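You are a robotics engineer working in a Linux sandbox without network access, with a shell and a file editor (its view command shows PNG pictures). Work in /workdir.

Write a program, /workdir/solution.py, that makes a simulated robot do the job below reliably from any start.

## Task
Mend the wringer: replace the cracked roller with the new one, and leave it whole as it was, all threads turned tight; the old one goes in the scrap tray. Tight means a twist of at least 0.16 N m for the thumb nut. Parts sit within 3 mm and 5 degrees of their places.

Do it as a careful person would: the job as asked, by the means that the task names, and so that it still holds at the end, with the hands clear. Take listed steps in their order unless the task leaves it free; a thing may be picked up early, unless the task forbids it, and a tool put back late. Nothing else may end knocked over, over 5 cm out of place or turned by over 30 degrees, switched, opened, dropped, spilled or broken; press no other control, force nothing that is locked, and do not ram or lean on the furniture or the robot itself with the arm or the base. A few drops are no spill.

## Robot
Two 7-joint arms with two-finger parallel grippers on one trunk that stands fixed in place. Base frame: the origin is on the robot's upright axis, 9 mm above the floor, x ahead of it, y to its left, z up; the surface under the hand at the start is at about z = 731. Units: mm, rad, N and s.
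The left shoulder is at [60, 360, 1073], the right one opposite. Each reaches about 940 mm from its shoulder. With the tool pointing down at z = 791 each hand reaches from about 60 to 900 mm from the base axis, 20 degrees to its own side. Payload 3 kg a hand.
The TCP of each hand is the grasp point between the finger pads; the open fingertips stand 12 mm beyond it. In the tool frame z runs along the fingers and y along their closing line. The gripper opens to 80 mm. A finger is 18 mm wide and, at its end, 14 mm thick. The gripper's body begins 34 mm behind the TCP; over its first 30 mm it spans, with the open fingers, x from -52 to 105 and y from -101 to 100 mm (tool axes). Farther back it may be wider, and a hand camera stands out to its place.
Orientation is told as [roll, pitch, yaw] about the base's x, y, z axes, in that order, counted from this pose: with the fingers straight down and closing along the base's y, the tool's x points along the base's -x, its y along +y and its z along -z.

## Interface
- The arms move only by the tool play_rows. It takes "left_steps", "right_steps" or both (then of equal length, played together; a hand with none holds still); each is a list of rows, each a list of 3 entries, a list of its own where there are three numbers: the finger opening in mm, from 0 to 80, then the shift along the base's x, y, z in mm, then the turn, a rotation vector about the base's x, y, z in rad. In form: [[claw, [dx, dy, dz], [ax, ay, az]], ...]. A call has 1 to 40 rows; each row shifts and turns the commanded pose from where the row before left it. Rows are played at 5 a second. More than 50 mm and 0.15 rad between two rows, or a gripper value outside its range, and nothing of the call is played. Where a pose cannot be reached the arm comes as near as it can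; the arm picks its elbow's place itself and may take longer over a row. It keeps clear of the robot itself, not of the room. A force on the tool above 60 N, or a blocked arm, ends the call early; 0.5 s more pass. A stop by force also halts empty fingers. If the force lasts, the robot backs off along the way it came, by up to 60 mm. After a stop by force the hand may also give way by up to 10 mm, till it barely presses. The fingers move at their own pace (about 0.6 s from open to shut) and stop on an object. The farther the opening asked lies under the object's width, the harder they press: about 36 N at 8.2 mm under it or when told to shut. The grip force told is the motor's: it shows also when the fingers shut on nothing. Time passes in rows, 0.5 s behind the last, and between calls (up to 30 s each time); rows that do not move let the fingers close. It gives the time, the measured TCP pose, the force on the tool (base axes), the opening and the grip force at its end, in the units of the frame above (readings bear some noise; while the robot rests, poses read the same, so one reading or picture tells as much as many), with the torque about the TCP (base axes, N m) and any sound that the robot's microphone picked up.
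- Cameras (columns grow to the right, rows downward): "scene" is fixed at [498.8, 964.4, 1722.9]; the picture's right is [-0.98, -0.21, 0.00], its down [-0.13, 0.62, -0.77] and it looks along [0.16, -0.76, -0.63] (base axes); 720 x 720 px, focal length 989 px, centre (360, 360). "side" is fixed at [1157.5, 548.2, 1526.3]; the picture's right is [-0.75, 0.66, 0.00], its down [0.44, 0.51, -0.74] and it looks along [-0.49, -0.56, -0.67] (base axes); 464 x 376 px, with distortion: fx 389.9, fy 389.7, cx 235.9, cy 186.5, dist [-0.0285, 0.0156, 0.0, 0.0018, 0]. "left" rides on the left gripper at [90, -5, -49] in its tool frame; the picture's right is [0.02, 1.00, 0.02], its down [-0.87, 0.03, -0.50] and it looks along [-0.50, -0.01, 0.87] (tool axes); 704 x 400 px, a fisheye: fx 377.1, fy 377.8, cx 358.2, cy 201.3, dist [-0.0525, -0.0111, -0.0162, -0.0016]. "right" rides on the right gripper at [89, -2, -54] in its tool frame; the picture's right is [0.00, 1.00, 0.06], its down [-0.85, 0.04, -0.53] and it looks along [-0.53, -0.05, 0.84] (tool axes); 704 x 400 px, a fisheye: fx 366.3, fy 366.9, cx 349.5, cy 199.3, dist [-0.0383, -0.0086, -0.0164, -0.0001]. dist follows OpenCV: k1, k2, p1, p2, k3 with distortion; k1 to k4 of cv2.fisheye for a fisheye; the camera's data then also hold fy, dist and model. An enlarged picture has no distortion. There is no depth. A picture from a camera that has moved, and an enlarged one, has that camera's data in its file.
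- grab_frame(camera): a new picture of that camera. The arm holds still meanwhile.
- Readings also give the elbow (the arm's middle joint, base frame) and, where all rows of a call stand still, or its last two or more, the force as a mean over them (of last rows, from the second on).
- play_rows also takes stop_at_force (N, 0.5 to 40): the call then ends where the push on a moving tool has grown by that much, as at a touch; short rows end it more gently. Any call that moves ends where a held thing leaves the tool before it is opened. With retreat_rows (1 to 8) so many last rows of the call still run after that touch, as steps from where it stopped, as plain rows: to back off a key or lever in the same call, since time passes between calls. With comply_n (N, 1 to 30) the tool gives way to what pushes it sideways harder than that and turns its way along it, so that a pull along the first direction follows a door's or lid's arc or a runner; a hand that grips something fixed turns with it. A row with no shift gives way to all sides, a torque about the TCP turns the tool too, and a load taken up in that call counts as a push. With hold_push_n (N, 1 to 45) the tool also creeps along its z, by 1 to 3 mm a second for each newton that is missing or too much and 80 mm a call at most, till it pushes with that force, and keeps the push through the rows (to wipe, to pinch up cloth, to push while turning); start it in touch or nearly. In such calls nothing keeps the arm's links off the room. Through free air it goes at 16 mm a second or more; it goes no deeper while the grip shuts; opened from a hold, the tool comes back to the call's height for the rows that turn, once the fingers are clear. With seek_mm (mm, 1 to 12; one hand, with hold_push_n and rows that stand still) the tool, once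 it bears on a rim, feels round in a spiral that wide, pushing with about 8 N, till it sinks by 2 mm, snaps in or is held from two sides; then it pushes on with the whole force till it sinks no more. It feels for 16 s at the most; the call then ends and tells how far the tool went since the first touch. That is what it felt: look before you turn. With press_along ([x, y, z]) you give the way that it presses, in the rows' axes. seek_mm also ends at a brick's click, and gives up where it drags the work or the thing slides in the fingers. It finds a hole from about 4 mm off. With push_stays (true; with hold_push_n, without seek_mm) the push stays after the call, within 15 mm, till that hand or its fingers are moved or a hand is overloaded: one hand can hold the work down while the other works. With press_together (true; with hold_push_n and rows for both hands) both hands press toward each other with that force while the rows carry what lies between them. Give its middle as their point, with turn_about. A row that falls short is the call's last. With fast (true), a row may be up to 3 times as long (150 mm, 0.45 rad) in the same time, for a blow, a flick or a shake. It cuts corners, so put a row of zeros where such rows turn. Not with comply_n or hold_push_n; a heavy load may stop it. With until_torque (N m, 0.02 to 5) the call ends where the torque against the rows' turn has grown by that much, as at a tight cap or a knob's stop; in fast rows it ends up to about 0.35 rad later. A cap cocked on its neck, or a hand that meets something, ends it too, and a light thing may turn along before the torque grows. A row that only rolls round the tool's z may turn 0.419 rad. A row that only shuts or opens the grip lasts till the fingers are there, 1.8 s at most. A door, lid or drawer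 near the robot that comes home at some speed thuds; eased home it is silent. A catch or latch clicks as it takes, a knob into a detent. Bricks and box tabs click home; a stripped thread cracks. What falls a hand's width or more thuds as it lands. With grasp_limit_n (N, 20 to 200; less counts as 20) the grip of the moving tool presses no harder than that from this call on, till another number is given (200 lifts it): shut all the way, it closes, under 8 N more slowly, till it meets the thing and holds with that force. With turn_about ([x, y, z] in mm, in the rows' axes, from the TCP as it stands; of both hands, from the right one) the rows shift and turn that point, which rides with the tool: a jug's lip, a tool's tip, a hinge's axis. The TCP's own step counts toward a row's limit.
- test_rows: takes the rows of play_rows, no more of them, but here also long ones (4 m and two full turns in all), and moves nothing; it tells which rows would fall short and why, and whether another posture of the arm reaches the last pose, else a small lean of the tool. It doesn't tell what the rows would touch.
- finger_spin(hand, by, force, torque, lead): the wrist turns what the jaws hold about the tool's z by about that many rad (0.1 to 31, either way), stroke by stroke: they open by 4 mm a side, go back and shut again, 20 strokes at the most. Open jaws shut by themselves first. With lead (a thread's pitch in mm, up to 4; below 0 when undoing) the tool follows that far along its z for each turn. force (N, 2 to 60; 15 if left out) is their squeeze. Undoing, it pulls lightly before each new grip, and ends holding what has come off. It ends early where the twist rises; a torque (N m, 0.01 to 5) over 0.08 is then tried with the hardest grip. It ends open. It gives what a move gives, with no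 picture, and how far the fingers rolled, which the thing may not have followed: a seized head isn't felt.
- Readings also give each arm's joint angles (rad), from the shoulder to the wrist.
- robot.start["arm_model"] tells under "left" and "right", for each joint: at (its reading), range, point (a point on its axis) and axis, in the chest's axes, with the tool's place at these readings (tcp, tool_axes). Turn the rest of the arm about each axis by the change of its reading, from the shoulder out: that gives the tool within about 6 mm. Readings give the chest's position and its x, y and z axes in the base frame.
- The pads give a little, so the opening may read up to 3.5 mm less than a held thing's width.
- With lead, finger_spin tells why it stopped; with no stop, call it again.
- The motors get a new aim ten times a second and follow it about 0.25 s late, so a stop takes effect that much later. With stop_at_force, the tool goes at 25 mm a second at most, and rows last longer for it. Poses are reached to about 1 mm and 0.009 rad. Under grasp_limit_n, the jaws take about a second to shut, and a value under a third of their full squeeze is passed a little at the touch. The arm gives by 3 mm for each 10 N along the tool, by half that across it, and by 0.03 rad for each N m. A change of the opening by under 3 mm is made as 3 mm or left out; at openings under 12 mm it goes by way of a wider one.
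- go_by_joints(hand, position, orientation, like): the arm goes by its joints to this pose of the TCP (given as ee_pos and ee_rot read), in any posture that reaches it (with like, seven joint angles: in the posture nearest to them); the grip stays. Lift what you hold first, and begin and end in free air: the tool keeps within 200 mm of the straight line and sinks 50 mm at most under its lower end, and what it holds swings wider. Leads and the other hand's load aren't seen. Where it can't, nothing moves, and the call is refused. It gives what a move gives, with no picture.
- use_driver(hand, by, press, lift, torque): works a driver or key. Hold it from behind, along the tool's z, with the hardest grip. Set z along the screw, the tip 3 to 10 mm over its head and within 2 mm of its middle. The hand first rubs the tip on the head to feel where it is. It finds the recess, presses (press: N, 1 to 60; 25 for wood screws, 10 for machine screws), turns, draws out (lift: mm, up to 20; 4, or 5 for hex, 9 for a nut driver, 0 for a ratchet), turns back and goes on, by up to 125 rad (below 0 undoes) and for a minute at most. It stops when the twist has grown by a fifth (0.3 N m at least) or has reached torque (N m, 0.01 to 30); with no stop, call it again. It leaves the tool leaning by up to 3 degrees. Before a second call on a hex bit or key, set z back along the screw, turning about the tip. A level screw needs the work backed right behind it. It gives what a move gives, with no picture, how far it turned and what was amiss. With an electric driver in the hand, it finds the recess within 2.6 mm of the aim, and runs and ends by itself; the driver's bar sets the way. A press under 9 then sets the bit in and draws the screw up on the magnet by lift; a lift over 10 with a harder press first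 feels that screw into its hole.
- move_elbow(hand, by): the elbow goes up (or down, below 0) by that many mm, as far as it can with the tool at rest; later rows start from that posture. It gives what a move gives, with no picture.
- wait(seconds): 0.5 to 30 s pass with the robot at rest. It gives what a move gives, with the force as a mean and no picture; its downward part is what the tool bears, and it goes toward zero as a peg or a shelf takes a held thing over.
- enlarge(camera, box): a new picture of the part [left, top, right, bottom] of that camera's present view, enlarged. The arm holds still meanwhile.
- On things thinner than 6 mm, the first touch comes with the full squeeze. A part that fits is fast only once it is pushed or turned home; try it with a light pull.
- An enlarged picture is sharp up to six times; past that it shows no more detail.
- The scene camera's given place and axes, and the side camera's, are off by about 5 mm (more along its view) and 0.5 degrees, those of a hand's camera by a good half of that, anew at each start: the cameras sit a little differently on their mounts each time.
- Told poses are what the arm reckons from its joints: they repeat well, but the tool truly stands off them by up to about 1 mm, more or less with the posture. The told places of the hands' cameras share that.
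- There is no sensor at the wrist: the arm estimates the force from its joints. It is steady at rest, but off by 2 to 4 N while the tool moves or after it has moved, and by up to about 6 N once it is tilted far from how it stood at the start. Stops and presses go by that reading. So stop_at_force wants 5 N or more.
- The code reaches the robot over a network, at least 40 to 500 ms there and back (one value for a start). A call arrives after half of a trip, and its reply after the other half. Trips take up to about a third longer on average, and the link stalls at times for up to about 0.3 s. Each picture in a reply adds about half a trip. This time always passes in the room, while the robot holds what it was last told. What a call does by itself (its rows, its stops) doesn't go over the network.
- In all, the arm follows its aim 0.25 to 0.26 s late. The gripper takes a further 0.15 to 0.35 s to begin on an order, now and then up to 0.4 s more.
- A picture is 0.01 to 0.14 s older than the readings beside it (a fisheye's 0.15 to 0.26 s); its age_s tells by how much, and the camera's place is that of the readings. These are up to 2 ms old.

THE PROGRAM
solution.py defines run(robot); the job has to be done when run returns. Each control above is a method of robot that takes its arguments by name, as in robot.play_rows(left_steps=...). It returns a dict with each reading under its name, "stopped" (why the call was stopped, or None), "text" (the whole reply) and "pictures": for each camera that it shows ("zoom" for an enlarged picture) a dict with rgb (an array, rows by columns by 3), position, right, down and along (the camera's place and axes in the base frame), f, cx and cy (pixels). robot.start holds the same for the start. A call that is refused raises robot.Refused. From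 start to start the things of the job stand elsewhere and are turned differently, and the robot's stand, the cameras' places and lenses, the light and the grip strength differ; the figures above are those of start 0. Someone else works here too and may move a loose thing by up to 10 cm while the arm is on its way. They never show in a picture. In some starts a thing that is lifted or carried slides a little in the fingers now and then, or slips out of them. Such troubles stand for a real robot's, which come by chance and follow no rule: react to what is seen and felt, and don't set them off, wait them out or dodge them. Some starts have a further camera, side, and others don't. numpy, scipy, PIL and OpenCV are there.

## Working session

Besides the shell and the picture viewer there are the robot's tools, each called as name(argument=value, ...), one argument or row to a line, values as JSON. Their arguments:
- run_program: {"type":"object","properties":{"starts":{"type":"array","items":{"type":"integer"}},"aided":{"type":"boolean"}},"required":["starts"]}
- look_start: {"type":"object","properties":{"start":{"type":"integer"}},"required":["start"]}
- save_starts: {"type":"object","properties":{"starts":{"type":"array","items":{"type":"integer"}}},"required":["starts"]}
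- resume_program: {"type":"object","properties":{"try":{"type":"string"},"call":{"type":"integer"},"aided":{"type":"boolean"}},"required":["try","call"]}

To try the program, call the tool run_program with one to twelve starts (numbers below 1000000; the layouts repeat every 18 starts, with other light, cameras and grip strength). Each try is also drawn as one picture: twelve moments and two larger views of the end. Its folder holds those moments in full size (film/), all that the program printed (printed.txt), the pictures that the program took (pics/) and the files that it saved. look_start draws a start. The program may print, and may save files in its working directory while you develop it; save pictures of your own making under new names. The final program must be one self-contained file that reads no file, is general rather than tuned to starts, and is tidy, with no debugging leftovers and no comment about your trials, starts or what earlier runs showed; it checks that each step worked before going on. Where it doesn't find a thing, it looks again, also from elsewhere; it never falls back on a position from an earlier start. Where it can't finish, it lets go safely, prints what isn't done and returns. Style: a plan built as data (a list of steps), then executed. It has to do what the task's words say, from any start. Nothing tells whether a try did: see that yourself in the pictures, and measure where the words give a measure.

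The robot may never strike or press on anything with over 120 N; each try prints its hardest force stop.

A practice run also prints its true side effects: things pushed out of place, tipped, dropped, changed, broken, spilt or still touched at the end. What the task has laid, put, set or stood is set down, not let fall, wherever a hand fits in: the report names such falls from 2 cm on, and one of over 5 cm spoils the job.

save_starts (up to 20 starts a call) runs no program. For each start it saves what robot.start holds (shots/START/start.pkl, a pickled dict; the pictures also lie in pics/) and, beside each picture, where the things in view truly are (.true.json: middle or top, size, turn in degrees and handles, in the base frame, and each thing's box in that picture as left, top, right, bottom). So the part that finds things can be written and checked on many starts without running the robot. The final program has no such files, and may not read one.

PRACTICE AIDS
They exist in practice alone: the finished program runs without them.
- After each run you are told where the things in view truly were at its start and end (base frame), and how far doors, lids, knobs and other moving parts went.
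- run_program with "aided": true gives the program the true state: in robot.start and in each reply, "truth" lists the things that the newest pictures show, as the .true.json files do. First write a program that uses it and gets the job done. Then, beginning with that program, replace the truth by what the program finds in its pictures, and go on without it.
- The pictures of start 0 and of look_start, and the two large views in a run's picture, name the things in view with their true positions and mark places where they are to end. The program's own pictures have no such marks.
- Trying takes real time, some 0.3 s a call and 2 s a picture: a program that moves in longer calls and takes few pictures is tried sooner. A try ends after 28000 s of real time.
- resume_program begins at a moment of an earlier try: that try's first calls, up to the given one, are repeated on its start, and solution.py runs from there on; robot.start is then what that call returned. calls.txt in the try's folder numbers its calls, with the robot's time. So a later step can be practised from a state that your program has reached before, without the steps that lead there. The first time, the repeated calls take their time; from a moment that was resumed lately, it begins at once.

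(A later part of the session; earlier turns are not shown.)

```bash
cd /workdir && python -c "
from PIL import Image
a=Image.open('runs/038_start157/film/11_907s.png')
a.crop((360,120,500,230)).resize((1120,880),Image.LANCZOS).save('v/t157.png')
"; ls runs/038_start157/pics | grep png | wc -l; ls runs/038_start157/pics | grep png | tr '\n' ' '; grep -n "grab_frame\|enlarge" runs/038_start157/calls.txt | cut -c1-100 | sed -n 1,140p
```

```text
63
000_left.png 000_right.png 000_scene.png 000_side.png 001_zoom.png 006_zoom.png 010_zoom.png 016_zoom.png 021_zoom.png 026_zoom.png 037_zoom.png 040_zoom.png 045_zoom.png 052_zoom.png 057_zoom.png 067_left.png 068_zoom.png 072_left.png 073_zoom.png 110_zoom.png 117_zoom.png 159_zoom.png 165_zoom.png 175_zoom.png 179_zoom.png 189_zoom.png 194_zoom.png 204_zoom.png 208_zoom.png 218_zoom.png 222_left.png 225_zoom.png 233_left.png 236_zoom.png 241_zoom.png 245_zoom.png 253_zoom.png 258_zoom.png 262_zoom.png 266_zoom.png 274_zoom.png 279_zoom.png 284_zoom.png 289_zoom.png 294_zoom.png 298_zoom.png 303_zoom.png 308_zoom.png 313_zoom.png 319_zoom.png 323_zoom.png 327_zoom.png 333_zoom.png 338_zoom.png 343_zoom.png 347_zoom.png 353_zoom.png 384_zoom.png 388_zoom.png 392_zoom.png 397_zoom.png 443_zoom.png 463_zoom.png 1:1 1.8 s enlarge
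5:5 10.0 s enlarge
8:8 13.7 s enlarge
13:13 22.5 s enlarge
17:17 32.9 s enlarge
21:21 40.8 s enlarge
29:29 55.6 s enlarge
32:32 59.3 s enlarge
36:36 67.0 s enlarge
42:42 79.8 s enlarge
45:45 86.3 s enlarge
53:53 101.4 s grab_frame
54:54 102.2 s enlarge
57:57 108.1 s grab_frame
58:58 108.8 s enlarge
87:87 187.9 s enlarge
92:92 202.0 s enlarge
128:128 294.1 s enlarge
133:133 308.5 s enlarge
142:142 325.9 s enlarge
146:146 333.9 s enlarge
155:155 351.2 s enlarge
159:159 361.0 s enlarge
168:168 380.2 s enlarge
172:172 388.6 s enlarge
181:181 408.2 s enlarge
185:185 416.4 s grab_frame
188:188 422.2 s enlarge
195:195 436.4 s grab_frame
198:198 445.1 s enlarge
202:202 454.5 s enlarge
206:206 463.2 s enlarge
213:213 478.6 s enlarge
218:218 487.0 s enlarge
222:222 493.6 s enlarge
226:226 501.5 s enlarge
233:233 517.4 s enlarge
238:238 527.1 s enlarge
242:242 533.1 s enlarge
247:247 543.5 s enlarge
252:252 556.3 s enlarge
255:255 560.1 s enlarge
260:260 570.6 s enlarge
265:265 576.1 s enlarge
270:270 588.6 s enlarge
275:275 597.1 s enlarge
279:279 603.5 s enlarge
283:283 610.3 s enlarge
288:288 623.0 s enlarge
293:293 630.8 s enlarge
298:298 644.7 s enlarge
302:302 651.5 s enlarge
307:307 662.3 s enlarge
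336:336 744.7 s enlarge
340:340 750.9 s enlarge
344:344 757.8 s enlarge
349:349 768.7 s enlarge
392:392 871.0 s enlarge
411:411 900.6 s enlarge
```

View /workdir/v/t157.png

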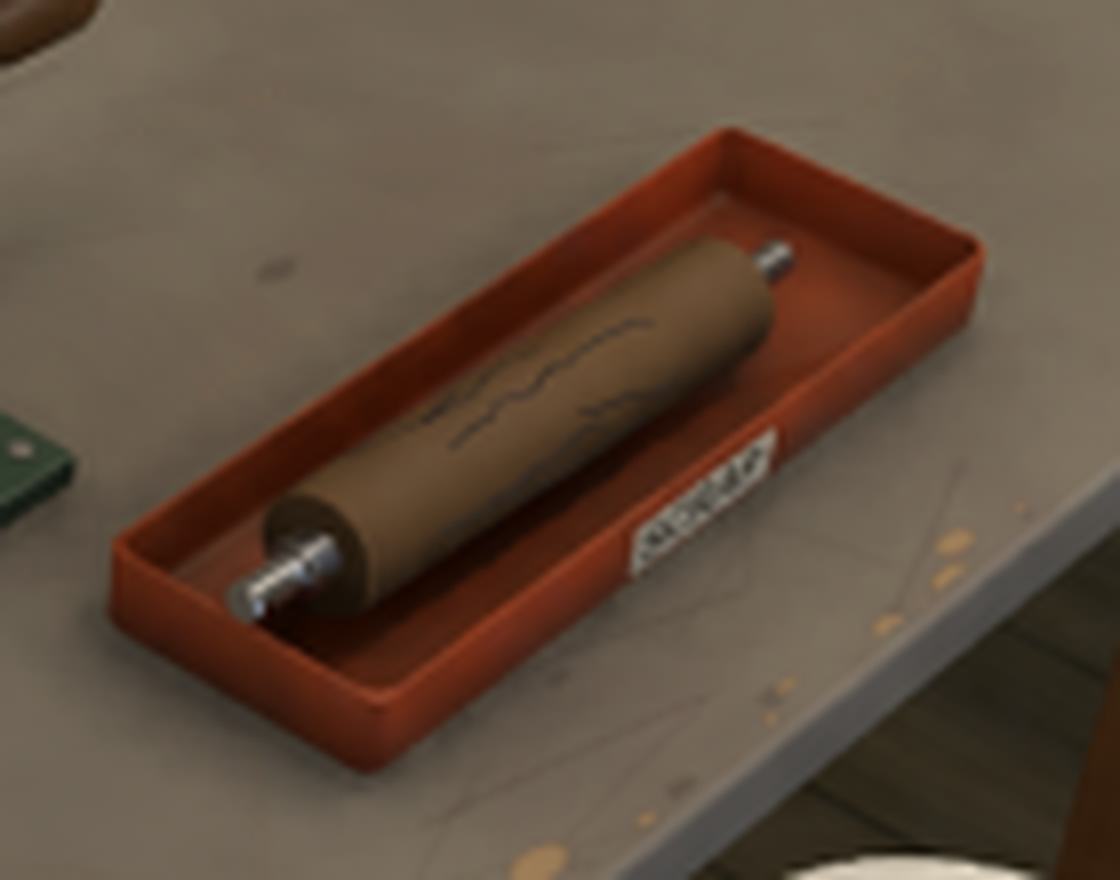

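```bash
cd /workdir && sed -n 178,220p runs/038_start157/calls.txt | cut -c1-200; python mont.py t157b 3 520 runs/038_start157/pics/{218_zoom,225_zoom,236_zoom,241_zoom,245_zoom,253_zoom}.png; ls -t v | head -3; sed -n 1,140p src/c_parts.py
```

```text
178 403.2 s play_rows
179 406.4 s play_rows
180 408.0 s play_rows
181 408.2 s enlarge
182 411.5 s play_rows
183 414.8 s play_rows
184 416.1 s wait
185 416.4 s grab_frame
186 420.6 s play_rows
187 421.9 s wait
188 422.2 s enlarge
189 428.3 s play_rows
190 429.5 s wait
191 430.9 s play_rows
192 432.1 s play_rows
193 434.9 s play_rows
194 436.2 s wait
195 436.4 s grab_frame
196 443.5 s play_rows
197 444.8 s wait
198 445.1 s enlarge
199 449.2 s play_rows
200 452.3 s play_rows
201 454.2 s play_rows
202 454.5 s enlarge
203 456.9 s play_rows
204 461.7 s play_rows
205 462.9 s wait
206 463.2 s enlarge
207 465.0 s play_rows
208 466.3 s wait
209 467.2 s play_rows
210 473.0 s play_rows
211 477.1 s play_rows
212 478.3 s wait
213 478.6 s enlarge
214 480.8 s play_rows
215 481.9 s play_rows
216 485.5 s play_rows
217 486.8 s wait
218 487.0 s enlarge
219 489.1 s play_rows
220 491.3 s play_rows
t157.png
a.jpg
c.jpg
# ---------------------------------------------------------------- the wringer's design
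# Sizes at scale 1. The wringer's axes: x along the rollers, y toward the robot, z up from the bench.

STUD_X, STUD_TOP, POST_TOP = 152.0, 200.0, 150.0
BLOCK_X = 120.0
ROLLER_Z, BLOCK_Z, BAR_Z, NUT_Z = 115.5, 161.5, 177.0, 193.5
NUT_TOP = 4.5
THREAD_PITCH, THREAD_TURNS = 1.25, 7.3
BASE_LENGTH, BASE_WIDTH, BASE_HEIGHT = 364.0, 108.0, 9.0
TRAY_LENGTH, TRAY_WIDTH, TRAY_HEIGHT, TRAY_WALL = 310.0, 100.0, 30.0, 4.0
ROUGH_SCALE, ROUGH_BENCH = 0.96, 738.0


def is_brass(tones):
    return np.maximum(ramp(tones[..., 2], 0.2, 0.7), 0.5 * ramp(tones[..., 0], 0.3, 0.6))


def is_dark_wood(tones):
    return ramp(tones[..., 1], 0.3, 0.65)


def is_light_wood(tones):
    return ramp(tones[..., 1] + tones[..., 2], 0.15, 0.45) * ramp(tones[..., 1] - tones[..., 2], 1.0, 0.7)


def is_white(tones):
    return ramp(tones[..., 0], 0.0, 0.3) * ramp(norm(tones[..., 1:]), 0.5, 0.25)


def is_red(tones):
    return ramp(tones[..., 1], 0.45, 0.8) * ramp(tones[..., 1] - tones[..., 2], 0.2, 0.5)


def is_green(tones):
    return ramp(tones[..., 1], -0.15, -0.35) * ramp(tones[..., 0], 0.0, -0.3)


def is_bench(tones):
    tones = cv2.medianBlur(tones, 5)
    return ramp(norm(tones[..., 1:]), 0.2, 0.1) * ramp(np.abs(tones[..., 0] + 0.1), 0.5, 0.4)


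def nut_shape():
    """Its origin is the middle of the knurled head; a boss hangs below."""
    rims = (14.2, 4.5), (4.25, 4.5), (14.2, -4.5), (7.8, -8.5), (4.25, -8.5)
    marks = [(ring(radius, z), np.sign(z) * UP) for radius, z in rims]
    return Shape([drum(15.05, -4.5, 4.5, 0.8), drum(8, -8.5, -4.5, 0.3)], marks, is_brass)


def block_shape():
    """Its origin is the middle of the head; two cheeks and the web between them hang below."""
    cheeks = [slab(5, 28, -36, -8, 1.0, 0.6) + 11.5 * s * X for s in (-1, 1)]
    joints = [(box([13.8 * s], [-12, 12], [-8.3, -7.5]), s * X) for s in (-1, 1)]
    grooves = [(box([-9, 9], [14 * s], [-36, -8]), s * Y) for s in (-1, 1)]
    solids = [slab(28, 28, -8, 8, 2.0, 1.2), *cheeks, box([-8, 8], [-5.7, 5.7], [-40, -8])]
    return Shape(solids, joints + grooves, is_light_wood)


def bar_shape():
    holes = [(ring(5.0, 7.5 * s) + x * X, s * UP) for x in (-STUD_X, STUD_X) for s in (-1, 1)]
    return Shape([slab(340, 32, -7.5, 7.5, 8, 1.2)], holes, is_dark_wood)


def roller_shape(tint):
    drums = drum(19.9, -100, 100, 1.0), drum(9, -110.5, 110.5, 0.6), drum(6, -133, 133, 0.6)
    ends = [(apply(turn(y=np.pi / 2), ring(19.5, 99.7 * s)), s * X) for s in (-1, 1)]
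    return Shape([apply(turn(y=np.pi / 2), d) for d in drums], ends, tint)


def tray_shape():
    return Shape([slab(TRAY_LENGTH, TRAY_WIDTH, 0, TRAY_HEIGHT, 8, 1.0)], [], is_red, tolerance=2.4)


def spot_wringer(views):
    """How well a green base under a wooden bar shows in the views, and its rough pose."""
    sizes = ROUGH_SCALE * np.array([[BASE_HEIGHT, BASE_LENGTH, BASE_WIDTH], [BAR_Z, 340, 40]]) + ROUGH_BENCH * X
    (score, pose), = likely_places(views, [(is_green, *sizes[0]), (is_dark_wood, *sizes[1])])
    faces_away = pose[:3, 1] @ place(pose) > 0
    return score, raised(pose, ROUGH_BENCH) @ turn(z=np.pi * faces_away)

Traceback (most recent call last):
  File "/workdir/mont.py", line 14, in <module>
    mont(sys.argv[4:],int(sys.argv[2]),int(sys.argv[3]),sys.argv[1],[f.split('/')[-1] for f in sys.argv[4:]])
    ~~~~^^^^^^^^^^^^^^^^^^^^^^^^^^^^^^^^^^^^^^^^^^^^^^^^^^^^^^^^^^^^^^^^^^^^^^^^^^^^^^^^^^^^^^^^^^^^^^^^^^^^^
  File "/workdir/mont.py", line 12, in mont
    cv2.imwrite('/workdir/'+out,M,[cv2.IMWRITE_JPEG_QUALITY,92])
    ~~~~~~~~~~~^^^^^^^^^^^^^^^^^^^^^^^^^^^^^^^^^^^^^^^^^^^^^^^^^
cv2.error: OpenCV(4.12.0) /io/opencv/modules/imgcodecs/src/loadsave.cpp:1051: error: (-2:Unspecified error) could not find a writer for the specified extension in function 'imwrite_'
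```

```bash
cd /workdir && sed -n 1,460p src/f_job.py
```

```text
# ---------------------------------------------------------------- the job

SURE = 0.25         # the least sureness of a fit that is believed
DETOUR = 2.0        # the awkwardness at the goal from which on a part is set down and gripped anew
SWAY = 2.2          # the radius of the circles in which a part feels for its guides
TIGHT = 0.22        # N m: the twist that a nut has to stand, with a margin
MEETING = 560.0     # how far ahead of the trunk the two hands meet
GENTLE_GRIP, FULL_GRIP = 40, 200
ATTEMPTS = 6
PATIENCE = 1500.0   # s: how long a step may go on beginning new searches
# The points of the bench, in the wringer's axes, over which a hand looks for a part.
LOOKOUTS = [[0, 110, 0], [-330, 40, 0], [-560, 40, 0], [-250, -150, 0], [250, -150, 0], [330, 40, 0], [560, 40, 0]]


class Job:
    def __init__(self, robot):
        self.robot = robot
        self.arms = [Arm(robot, name) for name in HANDS]
        self.wringer = self.vacant = None
        self.parts = {}
        self.troubled, self.step_began = False, 0.0
        self.load = self.source = None      # the part in the hand, and where on the bench it lay
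        self.seen = self.held = self.held_at_first = None       # its pose in the hand

    # ------------------------------------------------------------ getting about

    def safe_level(self):
        hang = self.load.foot + abs(self.held[2, 3]) if self.load else 0
        return self.wringer.top + 22 + max(hang, 20)

    def use(self, arm):
        """Make this the working arm; the other one gets out of its way."""
        for other in self.arms:
            if other is not arm:
                self.send_home(other)
        self.arm = arm
        return arm

    def send_home(self, arm):
        if norm(place(arm.aim) - place(arm.home)) > 20:
            arm.travel(arm.home, self.safe_level() + 40)

    def cramped(self, hand):
        """Whether the working hand would be within a finger's breadth of the wringer or the bench in this pose."""
        room = self.arm.clearances(hand, self.arm.opening, self.machine()).min()
        return min(room, lowest(hand, self.arm.opening) - self.wringer.bench) < 14

    def porch(self, target):
        """The pose in front of the wringer through which a load passes on its way out of it or into it, if any."""
        inside = [pose for pose in (self.arm.aim, target) if self.wringer.covers(place(pose))]
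        return [shift(*80 * self.wringer.pose[:3, 1]) @ inside[0]] if self.load and len(inside) == 1 else []

    def go(self, target):
        """Pass over the wringer and come down to the target; where room is short, slowly and by feel."""
        arm, level = self.arm, self.safe_level()
        if arm.stretch(target) > REACH + 35:
            raise Trouble(f"{place(target).round()} is out of the {arm.name} hand's reach")
        short = [z for z in np.arange(0, level - target[2, 3], 8) if self.cramped(arm.drawn_in(raised(target, z)))]
        arm.travel(raised(target, short[-1] + 8) if short else target, level, self.porch(target))
        if short and arm.feel(target, force=10, pace=4):
            raise Trouble(f"the {arm.name} hand met something on its way down")

    def can_go(self, target):
        """Whether the arm gets there; only for a steeply leaning hand is that in doubt."""
        return target[2, 2] > 0.92 or self.arm.reaches(*self.arm.route(target, self.safe_level()))

    def overlook(self, point, distance):
        """A view of the point from high up. A loaded hand stays right over it, and leans to see past its load."""
        if self.load:
            arm, over = self.arm, shift(*point) @ shift(z=0.7 * distance) @ turn(z=heading(self.arm.pose))
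            self.go(arm.drawn_in(min((over @ turn(x=roll) for roll in (-0.72, 0.72)), key=arm.stretch)))
        else:
            arm = self.use(min(self.arms, key=lambda a: norm(point - a.shoulder) - 100 * (a is self.arm)))
            ahead, aside, down = apply(arm.mount, distance * UP)
            back = min(ahead, norm((point - arm.shoulder)[:2]) - NEAREST)
            arm.opening = 80
            self.go(arm.drawn_in(shift(*point) @ turn(z=arm.bearing(point)) @ shift(-back, -aside, -down)))
        view = arm.glance()
        if self.load:
            body = tube(self.load.foot + 1, -self.load.end, self.load.end)
            view.screens.append(apply(arm.pose @ self.held @ turn(y=np.pi / 2), body))
        return view

    def loose_parts(self, but):
        return [part for part in self.parts.values() if part is not but and part.pose is not None and not part.seated]

    def machine(self):
        """Points of the wringer as it now stands."""
        return np.vstack([self.wringer.bulk] + [p.shape.bulk(p.seat) for p in self.parts.values() if p.seated])

    def obstacles(self, but):
        return np.vstack([self.machine()] + [part.shape.bulk(part.pose) for part in self.loose_parts(but)])

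    def awkwardness(self, arm, hand, opening, obstacles):
        """The cost of having the hand in this pose: under 1 where it reaches and has room."""
        room = arm.clearances(hand, opening, obstacles)
        return (arm.effort(raised(hand, 30)) + abs(hand[2, 1]) + np.sum(room < 1) / 2 + min(np.sum(room < 8) / 100, 1)
                + max(0, self.wringer.bench + 1.5 - lowest(hand, opening)))

    def easiest(self, arm, part, pose, grasp, obstacles):
        """Among the poses that are the same to the part: the least awkwardness for this grasp, and that pose."""
        opening = part.girth(grasp) + 16
        return cheapest((self.awkwardness(arm, pose @ turned @ grasp, opening, obstacles), pose @ turned)
                        for turned in part.symmetries())

    # ------------------------------------------------------------ finding things

    def find_wringer(self, _, attempt):
        if attempt:
            for arm in self.arms:
                arm.move(arm.home @ shift(z=120) @ turn(z=0.3 * (attempt - 2) * arm.side) @ turn(y=-0.2))
            views = [arm.glance() for arm in self.arms]
            views.append(View(self.robot.grab_frame(camera="scene")["pictures"]["scene"]))
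        else:
            views = [View(picture) for picture in self.robot.start["pictures"].values()]
        score, pose = spot_wringer(views)
        if score < 0.3:
            raise Trouble("the wringer is not to be seen")
        self.adopt(Wringer(pose, ROUGH_SCALE))
        cast = self.arm.look(apply(pose, cloud([-350, 0, 0], [350, 200, 0], 50))).cast
        sights, touches = [], []
        for number, hand in enumerate(HANDS):
            nut = self.parts[f"{hand} nut"]
            nut.arm.cast = cast
            sights += [(number, self.arms.index(nut.arm), *sight) for sight in self.sight_nut(nut)]
            touches.append((number, self.touch_nut(nut)))
        wringer, errors = gauge(sights, touches, self.wringer)
        for number, (arm, error) in enumerate(zip(self.arms, errors)):
            arm.correction, arm.cast, arm.gauged = error, cast, any(sight[1] == number for sight in sights)
        self.adopt(wringer)

    def adopt(self, wringer):
        self.wringer, self.parts = wringer, wringer.parts()
        for part in self.parts.values():
            if part.seated:
                self.assign(part)
        spare = self.parts["new roller"]
        spare.pose, spare.seated, spare.handled = None, False, True

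    def assign(self, part, *elsewhere):
        """Choose the arm and grasp for the part's seat, and other poses if given. If it can, each arm takes one nut."""
        options = []
        for arm, (cost, grasp) in itertools.product(self.arms, part.grasps(part.seat)):
            cost += sum(self.easiest(arm, part, pose, grasp, self.wringer.bulk)[0] for pose in (part.seat, *elsewhere))
            options.append((cost - 1.5 * (part.name == f"{arm.name} nut"), arm, grasp))
        _, part.arm, part.grasp = cheapest(options)

    def sight_nut(self, nut):
        """Look at the nut from afar, then from four near places: the camera's told pose and the nut in its axes."""
        arm = self.use(nut.arm)
        arm.opening = 70
        low, high = self.sweep(nut)
        middle = (low + high) / 2
        sights = []
        for yaw, stand, span in ((middle, [45, 0, 95], 32), (middle, [5, 0, 60], 14), (low, [0, 0, 32], 16),
                                 (high, [0, 0, 30], 20), (middle, [0, 0, 28], 16)):
            facing = turn(z=yaw) @ shift(*-place(nut.grasp)) @ nut.grasp
            self.go(arm.drawn_in(shift(*place(nut.pose)) @ facing @ shift(*stand)))
            view = arm.look(nut.shape.bulk(nut.pose, 0.7 * span))
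            pose, sure = fit(view, nut.shape, nut.pose, freedoms([X, Y, UP]), [span, span, min(span, 20)])
            if sure < (SURE if sights else SURE / 2):
                raise Trouble(f"the {nut.name} is not to be seen")
            nut.pose = pose
            sights.append((view.told, place(inv(view.pose) @ pose)))
        nut.pose = shift(*np.mean([apply(*sight) for sight in sights[1:]], 0))
        return sights[1:]

    def touch_nut(self, nut):
        """The height of the nut's top, felt with the fingertips astride the stud."""
        arm = nut.arm
        facing = turn(z=np.mean(self.sweep(nut))) @ shift(*-place(nut.grasp)) @ nut.grasp
        tip = np.array([-9 * np.sign(nut.grasp[2, 0]), 0, -FINGERTIP])
        touching = shift(*place(nut.pose)) @ shift(z=NUT_TOP) @ facing @ shift(*-tip)
        arm.move(raised(touching, 26))
        arm.jaws(15)
        if not arm.feel(raised(touching, -26), force=6, pace=1.5):
            raise Trouble(f"the {nut.name} is not to be felt")
        top = apply(arm.pose, tip)[2]
        arm.move(raised(arm.aim, 30))
        return top

    def survey_bench(self, _, attempt):
        """Map the bare bench, and find the tray and the new roller."""
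        maps = []
        for x, name in ((-330, "tray"), (330, "new roller")):
            view = self.overlook(apply(self.wringer.pose, [x, 60, 0]), 420 + 20 * attempt)
            maps.append(np.nan_to_num(view.from_above(is_bench, self.wringer.bench)))
            self.find(self.parts[name], view)
        self.vacant = np.max(maps, 0) > 0.5

    def lookouts(self, part):
        """Views of where the part was last seen, and then of its neighbourhood or, with an empty hand, the bench."""
        if part.pose is not None:
            yield self.overlook(place(at_height(part.pose, self.wringer.bench)), 370)
        for point in apply(part.pose, ring(80, 0, 4)) if self.load else apply(self.wringer.pose, LOOKOUTS):
            yield self.overlook(point, 370)

    def find(self, part, *views):
        """Look for the part in the given views, and then from elsewhere."""
        if self.arm.time > self.step_began + PATIENCE:
            raise Trouble(f"the search for the {part.name} is given up")
        views = itertools.chain(views, self.lookouts(part))
        best, last = SURE, part.pose
        for sure, pose in itertools.chain.from_iterable(self.spot(part, view) for view in views):
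            if sure > best:
                best, part.pose = sure, pose if last is None else same_way_round(pose, last)
            if sure > part.certain:
                break
        part.tried = [*part.tried, *part.shape.bulk(part.pose)] if SURE < best < part.certain else []
        part.astray = best == SURE
        if part.astray:
            raise Missing(f"the {part.name} is not to be found")

    def spot(self, part, view):
        """Enlarge the places in the view that look like the part. Yields good fits there, and how sure they are."""
        if part.pose is not None and not part.astray:
            yield self.fit_lying(view, part, part.pose, 16)[::-1]
        wringer, (level, length, width) = self.wringer, part.patch()
        taken = [other.shape.bulk(other.pose) for other in self.loose_parts(part) if other.name.endswith(part.doubles)]
        allowed = (wringer.surroundings & (norm(FLOOR_PLAN + wringer.bench * UP - place(view.pose)) < 600)
                   & (distances(np.vstack([0 * X, *taken, *(part.tried if part.astray else [])])) > 8))
        patch = part.shape.tint, wringer.bench + level, length, width
        for score, rough in likely_places([view], [patch], 3, allowed):
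            if score < 0.22:
                return
            point = place(raised(rough, wringer.bench + level))
            sight = place(view.pose) - point
            guesses = [part.resting(point, turn(z=heading(rough)) @ turned, wringer.ground(point))
                       for turned in part.lookalikes()]
            guesses = [shift(*sight[:2] / sight[2] * (apply(guess, part.shape.middle) - point)[2]) @ guess
                       for guess in guesses]
            close = view if self.load else self.arm.look(part.shape.bulk(guesses[0], 18))
            # A roller that fits as it lies flat need not be tried leaning.
            for group in (guesses[:1], guesses[1:]) if isinstance(part, Roller) else [guesses]:
                sure, pose = surest(self.fit_lying(close, part, guess, 16)[::-1] for guess in group)
                yield sure * allowed[cells(place(pose))], pose

    def fit_lying(self, view, part, pose, span):
        """Fit a part on the bench. A nut may lie on either face; a roller higher and aslant, as on its cradle."""
        if part.round:
            ground = apply(pose, part.shape.corners)[:, 2].min()
            faces = [part.resting(place(pose), turn(z=heading(pose)) @ rest, ground) for rest in part.rests]
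            return surest(fit(view, part.shape, face, LEVEL[:2], [span, span])[::-1] for face in faces)[::-1]
        ways = freedoms([X, Y], [UP], place(pose) - apply(pose, part.shape.middle))
        pose, sure = fit(view, part.shape, pose, ways, [span, span, min(0.8, span / part.shape.high[0])])
        if isinstance(part, Block):
            pose = part.by_groove(view, pose)
        if isinstance(part, Roller):
            ways = freedoms([X, Y, UP], [UP, np.cross(UP, pose[:3, 0])])
            pose, sure = fit(view, part.shape, pose, ways, [8, 8, 10, 0.03, 0.08])
            pose = from_angles([*place(pose), 0, -np.arcsin(pose[2, 0]), heading(pose)])
        return pose, sure

    def inspect(self, part, arm, hand):
        """Look at a loose part from just over the hand's pose on it, or as near to that as there is room."""
        self.use(arm).opening = 70
        stand = (shift(*place(hand)) @ turn(z=heading(hand)) @ shift(min(0, 55 - part.end), 0, 50)
                 @ turn(y=np.clip(-np.arcsin(hand[2, 0]), -0.35, 0.1)))
        away = self.wringer.pose[:3, 1] * np.sign(apply(inv(self.wringer.pose), place(hand))[1])
        while self.cramped(arm.drawn_in(stand)):
            stand = shift(*(6 * away + 3 * UP)) @ stand
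        self.go(arm.drawn_in(stand))
        pose, sure = self.fit_lying(arm.look(part.shape.bulk(part.pose, 12)), part, part.pose, 10)
        part.astray = sure < (SURE if norm(place(pose) - place(part.pose)) > 4 else SURE / 2)
        if not part.astray:
            part.pose = pose

    # ------------------------------------------------------------ picking up and setting down

    def close_on(self, part, pose, grasp):
        """Come down on the part from above and grip it."""
        arm, target = self.arm, pose @ grasp
        arm.opening = part.girth(grasp) + 16
        over = raised(target, apply(pose, part.shape.corners)[:, 2].max() + 16 - lowest(target, arm.opening))
        if any(map(self.cramped, arm.path([over], 15))):
            self.go(over)
        else:
            arm.move(over)
        if arm.feel(target, force=9, pace=4):
            if arm.pose[2, 3] > target[2, 3] + 5.5:
                raise Trouble(f"the fingers met something over the {part.name}")
            arm.play([raised(arm.aim, 0.5)])
        arm.jaws(0, grasp_limit_n=FULL_GRIP)
        square = inv(centred(inv(grasp), part.shape.middle))
        if not part.girth(square) - 4.5 < arm.width < part.girth(grasp) + 2.5:
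            raise Trouble(f"the fingers did not close on the {part.name}")
        self.take(part, pose)

    def take(self, part, pose):
        """Note how the freshly gripped part sits in the fingers."""
        self.arm.load_width = min(self.arm.width, part.width)
        self.load, self.source = part, None
        self.held = self.seen = centred(inv(self.arm.pose) @ pose, part.shape.middle)
        part.seated, part.astray, part.handled, part.tried = False, False, True, []
        self.held_at_first = self.check_grip(fresh=True)

    def check_grip(self, fresh=False):
        """See how the load sits in the fingers: they centre it, but it can slide and swing between them."""
        arm, part = self.arm, self.load
        arm.pause()
        arm.check_load()
        expected = arm.pose @ self.seen
        view = arm.look(part.shape.bulk(expected, 4))
        if isinstance(part, Block):
            view.screens += self.wringer.posts
        x, y, z = (expected if part.end else arm.pose)[:3, :3].T
        if not fresh:
            ways = freedoms([x, y, z], [y], place(expected) - place(arm.pose))
            spans = [3 if part.end else 9, 1, 10, 0.25]
        elif part.end:
            ways, spans = freedoms([y, z], [z]), [2, 4, 0.012]
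        else:
            ways, spans = freedoms([x, y, z]), [5, 2, 5]
        pose, sure = fit(view, part.shape, expected, ways, spans)
        moved = gap(expected, pose)
        slid = moved[2] < 4 and (norm(moved[:3]) > 1.2 or norm(moved[3:]) > (0.02 if part.end else 0.05))
        if sure > SURE and (fresh or slid):
            self.seen = inv(arm.pose) @ pose
        self.held = centred(self.seen, part.shape.middle)
        return self.held

    def lift(self, by):
        """Lift the load by feel. One that is caught is lowered again and given up."""
        arm, start = self.arm, self.arm.aim
        if arm.feel(raised(start, by), force=30):
            arm.feel(start, force=40)
            arm.load_width = None
            raise Trouble(f"the {self.load.name} is caught")

    def let_go(self):
        arm, part = self.arm, self.load
        part.pose, self.load = arm.pose @ self.held, None
        arm.jaws(arm.width + 15)
        arm.move(raised(arm.aim, 45), pace=25)

    def choose_grasp(self, part, goal):
        """The best arm and grasp for a loose part, and whether they bring it to the goal without a new grip."""
        obstacles, options = self.obstacles(part), []
        for arm, (cost, grasp) in itertools.product(self.arms, part.grasps(part.pose)):
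            fitting = part.pose[2, 2] > 0.5 and cost < MAKESHIFT
            placing = self.easiest(arm, part, goal, grasp, self.wringer.bulk)[0] if fitting else DETOUR
            picking, pose = self.easiest(arm, part, part.pose, grasp, obstacles)
            cost += (picking + 2 * min(placing, DETOUR) + 0.2 * (arm is not part.arm)
                     + sum(a is arm and np.allclose(g, grasp) for a, g in part.failures))
            options.append((cost, arm, grasp, placing < DETOUR, heading(pose @ grasp)))
        options.sort(key=lambda option: option[0])
        for _, arm, grasp, direct, yaw in itertools.takewhile(lambda option: option[0] < options[0][0] + 2, options):
            if direct or next(self.free_places(arm, part, inv(grasp), yaw), None) is not None:
                return arm, grasp, direct
        return options[0][1:4]

    def fetch(self, part, goal):
        """Pick a loose part up so that it can go to the goal; if need be, first stand it up or pass it on."""
        for _ in range(8):
            if part.astray:
                self.find(part)
            if len(part.failures) > 1:
                self.make_room(part)
            arm, grasp, direct = self.choose_grasp(part, goal)
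            _, pose = self.easiest(arm, part, part.pose, grasp, self.obstacles(part))
            turned = inv(part.pose) @ pose
            self.inspect(part, arm, pose @ grasp)
            if part.astray or norm(gap(pose, part.pose @ turned)[3:]) > 1:
                continue
            part.failures.append((arm, grasp))
            if not self.can_go(part.pose @ turned @ grasp):
                continue
            self.close_on(part, part.pose @ turned, grasp)
            part.failures.pop()
            self.source = arm.pose @ self.held
            self.lift(20)
            if direct:
                return
            if part.round and pose[2, 2] < 0:
                self.hand_over()
            part.astray = not part.round and pose[2, 2] < 0.5
            self.put_down()
        raise Trouble(f"the {part.name} cannot be picked up")

    def make_room(self, part):
        """Move the nuts and blocks away that leave no room for the fingers beside the part."""
        near = distances(part.shape.bulk(part.pose))
        for other in self.loose_parts(part):
            if isinstance(other, (Nut, Block)) and near[cells(other.shape.bulk(other.pose))].min() < 25:
                part.failures = []
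                self.remove(other, 0)

    def hand_over(self):
        """Turn a nut over: the hands face each other, and the free one takes it from the far side."""
        nut, giver = self.load, self.arm
        taker, = (arm for arm in self.arms if arm is not giver)
        level = self.wringer.top + 140
        giver.travel(shift(MEETING, 0, level) @ giver.inward, level)
        middle = shift(*place(giver.pose @ self.check_grip())) @ taker.inward
        taker.opening = nut.width + 20
        taker.travel(middle @ shift(z=50), level)
        if taker.feel(middle @ nut.grasps(nut.seat)[0][1], force=12):
            raise Trouble("the hands met each other")
        taker.jaws(0, grasp_limit_n=FULL_GRIP)
        taken = abs(taker.width - nut.width) < 4
        self.arm, free = (taker, giver) if taken else (giver, taker)
        free.jaws(nut.width + 20)
        free.move(free.aim @ shift(z=130))
        self.use(self.arm)
        if not taken:
            raise Trouble(f"the {taker.name} hand did not get the {nut.name}")
        self.take(nut, middle)
        taker.move(shift(MEETING, 0, level))

    def room(self, obstacles):
        """At each cell of the floor plan: how far the bench is bare around it."""
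        return distances(obstacles, self.vacant & (self.wringer.plan[..., 1] > -70))

    def free_places(self, arm, part, held, yaw):
        """Bare places where the arm can leave the part, so held, and where it can be fetched again.

        Near places come first, and roomy ones that the part's own arm reaches before all others.
        """
        plan, bench, known = self.wringer.plan, self.wringer.bench, self.obstacles(part)
        room = self.room(known)
        clutter = FLOOR_PLAN[::2, ::2][(~self.vacant & (np.abs(plan[..., :2]) < [800, 220]).all(-1))[::2, ::2]]
        obstacles = np.vstack([known, clutter + (bench + 10) * UP])
        rest = max(part.rests, key=lambda r: min(lowest(part.resting(UP, r, 0) @ inv(held), 50), -2))
        spins = np.arange(-4, 4) * np.pi / (16 if part.end else 4)
        spine = np.linspace(-1, 1, 13)[:, None] * X * part.shape.high[0]
        grasps = [grasp for cost, grasp in part.grasps(rest) if cost < 1]
        fitting = [(part.arm, grasp) for grasp in grasps
                   if rest[2, 2] < 0.5 or self.easiest(part.arm, part, part.seat, grasp, self.wringer.bulk)[0] < DETOUR]
        for takers, margin in ((fitting, 48), (fitting, 34), (list(itertools.product(self.arms, grasps)), 34)):
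            allowed = (room > margin) & (np.abs(plan[..., 0]) < 560) & (plan[..., 1] < 175)
            for other in self.loose_parts(part):
                if other.name in ("tray", "new roller"):
                    allowed &= norm((FLOOR_PLAN - place(other.pose))[..., :2]) > 2.6 * margin
            allowed[::2] = allowed[:, ::2] = False
            points = FLOOR_PLAN[allowed]
            costs = norm((points - place(part.seat))[:, :2]) - 2 * np.minimum(room[allowed], 70)
            for index in np.argsort((costs[:, None] + 40 * np.abs(spins)).ravel()):
                point, spin = points[index // len(spins)], spins[index % len(spins)]
                facing = turn(z=spin + (arm.bearing(point) if part.round else yaw) - heading(rest @ inv(held)))
                pose = part.resting(point, facing @ rest, bench)
                hand = pose @ inv(held)
                if (room[cells(apply(pose, spine))].min() > margin - 14 and arm.strain(hand) == 0
                        and arm.clearances(hand, 50, obstacles).min() > 2
                        and arm.clearances(hand, 50, known).min() > 10
                        and any(self.easiest(taker, part, pose, grasp, known)[0] < 0.8 for taker, grasp in takers
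                                if taker.stretch(shift(*place(hand))) < REACH - 20)):
                    yield pose

    def free_place(self):
        """The best place on the bench for the load; for want of another, the one where it lay."""
        for pose in self.free_places(self.arm, self.load, self.held, heading(self.arm.pose)):
            if self.can_go(pose @ inv(self.held)):
                return pose
        if self.source is None:
            raise Trouble(f"there is no room on the bench for the {self.load.name}")
        return self.source

    def set_down(self, pose, start=35):
        """Stand the load in this pose, by feel from the start's height on. Gives how much higher it came to bear."""
```

```bash
cd /workdir && python mont.py v/a.jpg 3 520 runs/038_start157/pics/{218_zoom,225_zoom,233_left,236_zoom,241_zoom,222_left}.png; sed -n 590,632p src/f_job.py; grep -n "class Roller" -A60 src/*.py | cut -d- -f3- | head -110; sed -n 700,800p src/f_job.py
```

```text
        """Get the part into a hand, from its seat or from the bench. Seen in neither, it is felt for in its seat."""
        if self.load is part:
            return
        if self.load:
            self.put_back()
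        there, pose = self.look_in_seat(part) if part.seated else (False, None)
        part.seated = not part.handled
        if not there:
            try:
                return self.fetch(part, goal)
            except Missing:
                _, pose = self.look_in_seat(part)
        if isinstance(part, Nut) and pose[2, 3] < part.seat[2, 3] + 2.5:
            self.unscrew(part)
        else:
            self.go(raised(pose @ part.grasp, 50))
            self.close_on(part, pose, part.grasp)
        self.lift(part.entry + 16)

    def look_in_seat(self, part):
        """Whether the part is in its seat, and its pose; one that fell back may have stuck higher in its guides."""
        arm = self.use(part.arm)
        arm.opening = 70
        _, seat = self.easiest(arm, part, part.seat, part.grasp, self.wringer.bulk)
        if not part.handled:
            return True, seat
        self.go(raised(seat @ part.grasp, 50 + part.entry))
        view = arm.look(part.shape.bulk(raised(seat, part.entry / 2), 8 + part.entry / 2))
        if part.round:
            ways, spans = freedoms([X, Y, UP]), [6, 6, 9]
        else:
            ways, spans = freedoms([UP], [part.seat[:3, 1]]), [part.entry / 4 + 4, 0.16]
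        sure, pose = surest(fit(view, part.shape, raised(seat, share * part.entry), ways, spans)[::-1]
                            for share in (0, 0.75))
        return sure > SURE, pose if sure > 1.5 * SURE else seat

    def remove(self, part, _):
        self.take_out(part, part.seat)
        self.put_down()

    def scrap(self, part, attempt):
        tray = self.parts["tray"]
        if attempt and not self.load:
src/e_things.py:126:class Roller(Part):
    end = 100.0
    entry = 33.0
    certain = 0.36
    doubles = ("roller",)

    def lookalikes(self):
        return [turn(y=0.16 * steps) for steps in (0, -1, 1, -2, 2, -3, 3, -4, 4)]

    def symmetries(self):
        return [turn(z=yaw) @ turn(x=roll) for yaw in QUARTERS[::2] for roll in np.linspace(-0.65, 0.65, 11)]

    def grasps(self, pose):
        return [(cost + abs(along) / 40, shift(along, 0, 3) @ turn(y=lean))
                for cost, lean in ((0, 0.08), (0.7, -0.18), (0.8, 0.3)) for along in (0, -18, 18, -36, 36)]


class Wringer:
    def __init__(self, pose, scale):
        self.pose, self.scale = pose, scale
        self.bench = pose[2, 3]
        self.top = self.bench + STUD_TOP * scale
        self.posts = [self.points([solid + s * STUD_X * X]) for s in (-1, 1)
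                      for solid in (drum(4.8, POST_TOP, STUD_TOP, 0), drum(10.4, 100, POST_TOP, 0))]
        side = np.vstack([cloud([112, -42 + 0.18 * z, z], [128, 42 - 0.18 * z, z]) for z in range(10, 155, 12)]
                         + [tube(10.4, 10, POST_TOP) + STUD_X * X, tube(4, POST_TOP, STUD_TOP) + STUD_X * X])
        lower_roller = apply(shift(z=ROLLER_Z - 40) @ turn(y=np.pi / 2), tube(20, -100, 100))
        # A hand comes from above, so the room under the crank and under the bar's end is of no use to it.
        ends = cloud([-235, -13, 20], [-160, 13, 138]), cloud([160, -16, 20], [170, 16, POST_TOP])
        self.bulk = self.points([side, side * [-1, 1, 1], cloud([-182, -54, 9], [182, 54, 9]), lower_roller, *ends])
        self.plan = apply(inv(pose), FLOOR_PLAN)
        self.surroundings = (np.abs(self.plan[..., :2] - [0, 45]) < [700, 195]).all(-1)

    def covers(self, point):
        """Whether the point is over the wringer's base."""
        return (np.abs(apply(inv(self.pose), point)[:2]) / self.scale < [BASE_LENGTH / 2, BASE_WIDTH / 2]).all()

    def ground(self, point):
        """The height of what a thing lies on at this point."""
        return self.bench + self.covers(point) * BASE_HEIGHT * self.scale

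    def points(self, groups):
        return apply(self.pose, np.vstack(groups) * self.scale)

    def at(self, x, z):
        return self.pose @ shift(x * self.scale, 0, z * self.scale)

    def parts(self):
        k = self.scale
        parts = [Bar("bar", bar_shape(), k, self.at(0, BAR_Z)), Part("tray", tray_shape(), k),
                 Roller("old roller", roller_shape(is_light_wood), k, self.at(0, ROLLER_Z)),
                 Roller("new roller", roller_shape(is_white), k, self.at(0, ROLLER_Z))]
        for hand, s in zip(HANDS, (1, -1)):
            parts += [Nut(f"{hand} nut", nut_shape(), k, self.at(s * STUD_X, NUT_Z)),
                      Block(f"{hand} block", block_shape(), k, self.at(s * BLOCK_X, BLOCK_Z))]
        return {part.name: part for part in parts}


def gauge(sights, touches, rough):
    """The wringer and the errors of the hand cameras, from sights of its two nuts and a touch on each.

            self.put_back()
        elif self.load:
            near = norm((FLOOR_PLAN - self.arm.shoulder)[..., :2]) < REACH + 20 * (4 - attempt)
            point = FLOOR_PLAN[near][self.room(self.obstacles(self.load))[near].argmax()]
            pose = self.arm.pose @ self.held
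            self.set_down(self.load.resting(point, shift(*-place(pose)) @ pose, self.wringer.bench), 85)
            self.let_go()
        if self.wringer:
            self.send_home(self.use(self.arm))


PLAN = [
    (Job.find_wringer, None),
    (Job.survey_bench, None),
    (Job.remove, "left nut"),
    (Job.remove, "right nut"),
    (Job.remove, "bar"),
    (Job.remove, "right block"),
    (Job.remove, "left block"),
    (Job.scrap, "old roller"),
    (Job.install, "new roller"),
    (Job.install, "left block"),
    (Job.install, "right block"),
    (Job.install, "bar"),
    (Job.run_down, "right nut"),
    (Job.run_down, "left nut"),
    (Job.tighten, "left nut"),
    (Job.tighten, "right nut"),
    (Job.stand_clear, None),
]


def title(step):
    action, name = step
    return f"{action.__name__.replace('_', ' ')} {name or ''}".strip()


def carry_out(job, step):
    """Try the step till it has worked. Tells whether it has."""
    action, name = step
    job.step_began = max(arm.time for arm in job.arms)
    for attempt in range(ATTEMPTS):
        try:
            if job.troubled:
                job.troubled = False
                job.recover(attempt)
            action(job, job.parts.get(name), attempt)
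            return True
        except Exception as trouble:
            job.troubled = True
            print(f"{title(step)}: {trouble}")
    return False


def run(robot):
    job = Job(robot)
    for number, step in enumerate(PLAN):
        if not carry_out(job, step):
            carry_out(job, PLAN[-1])
            print("Not done:", ", ".join(map(title, PLAN[number:-1] or PLAN[-1:])))
            return
    print("The wringer is mended.")
```

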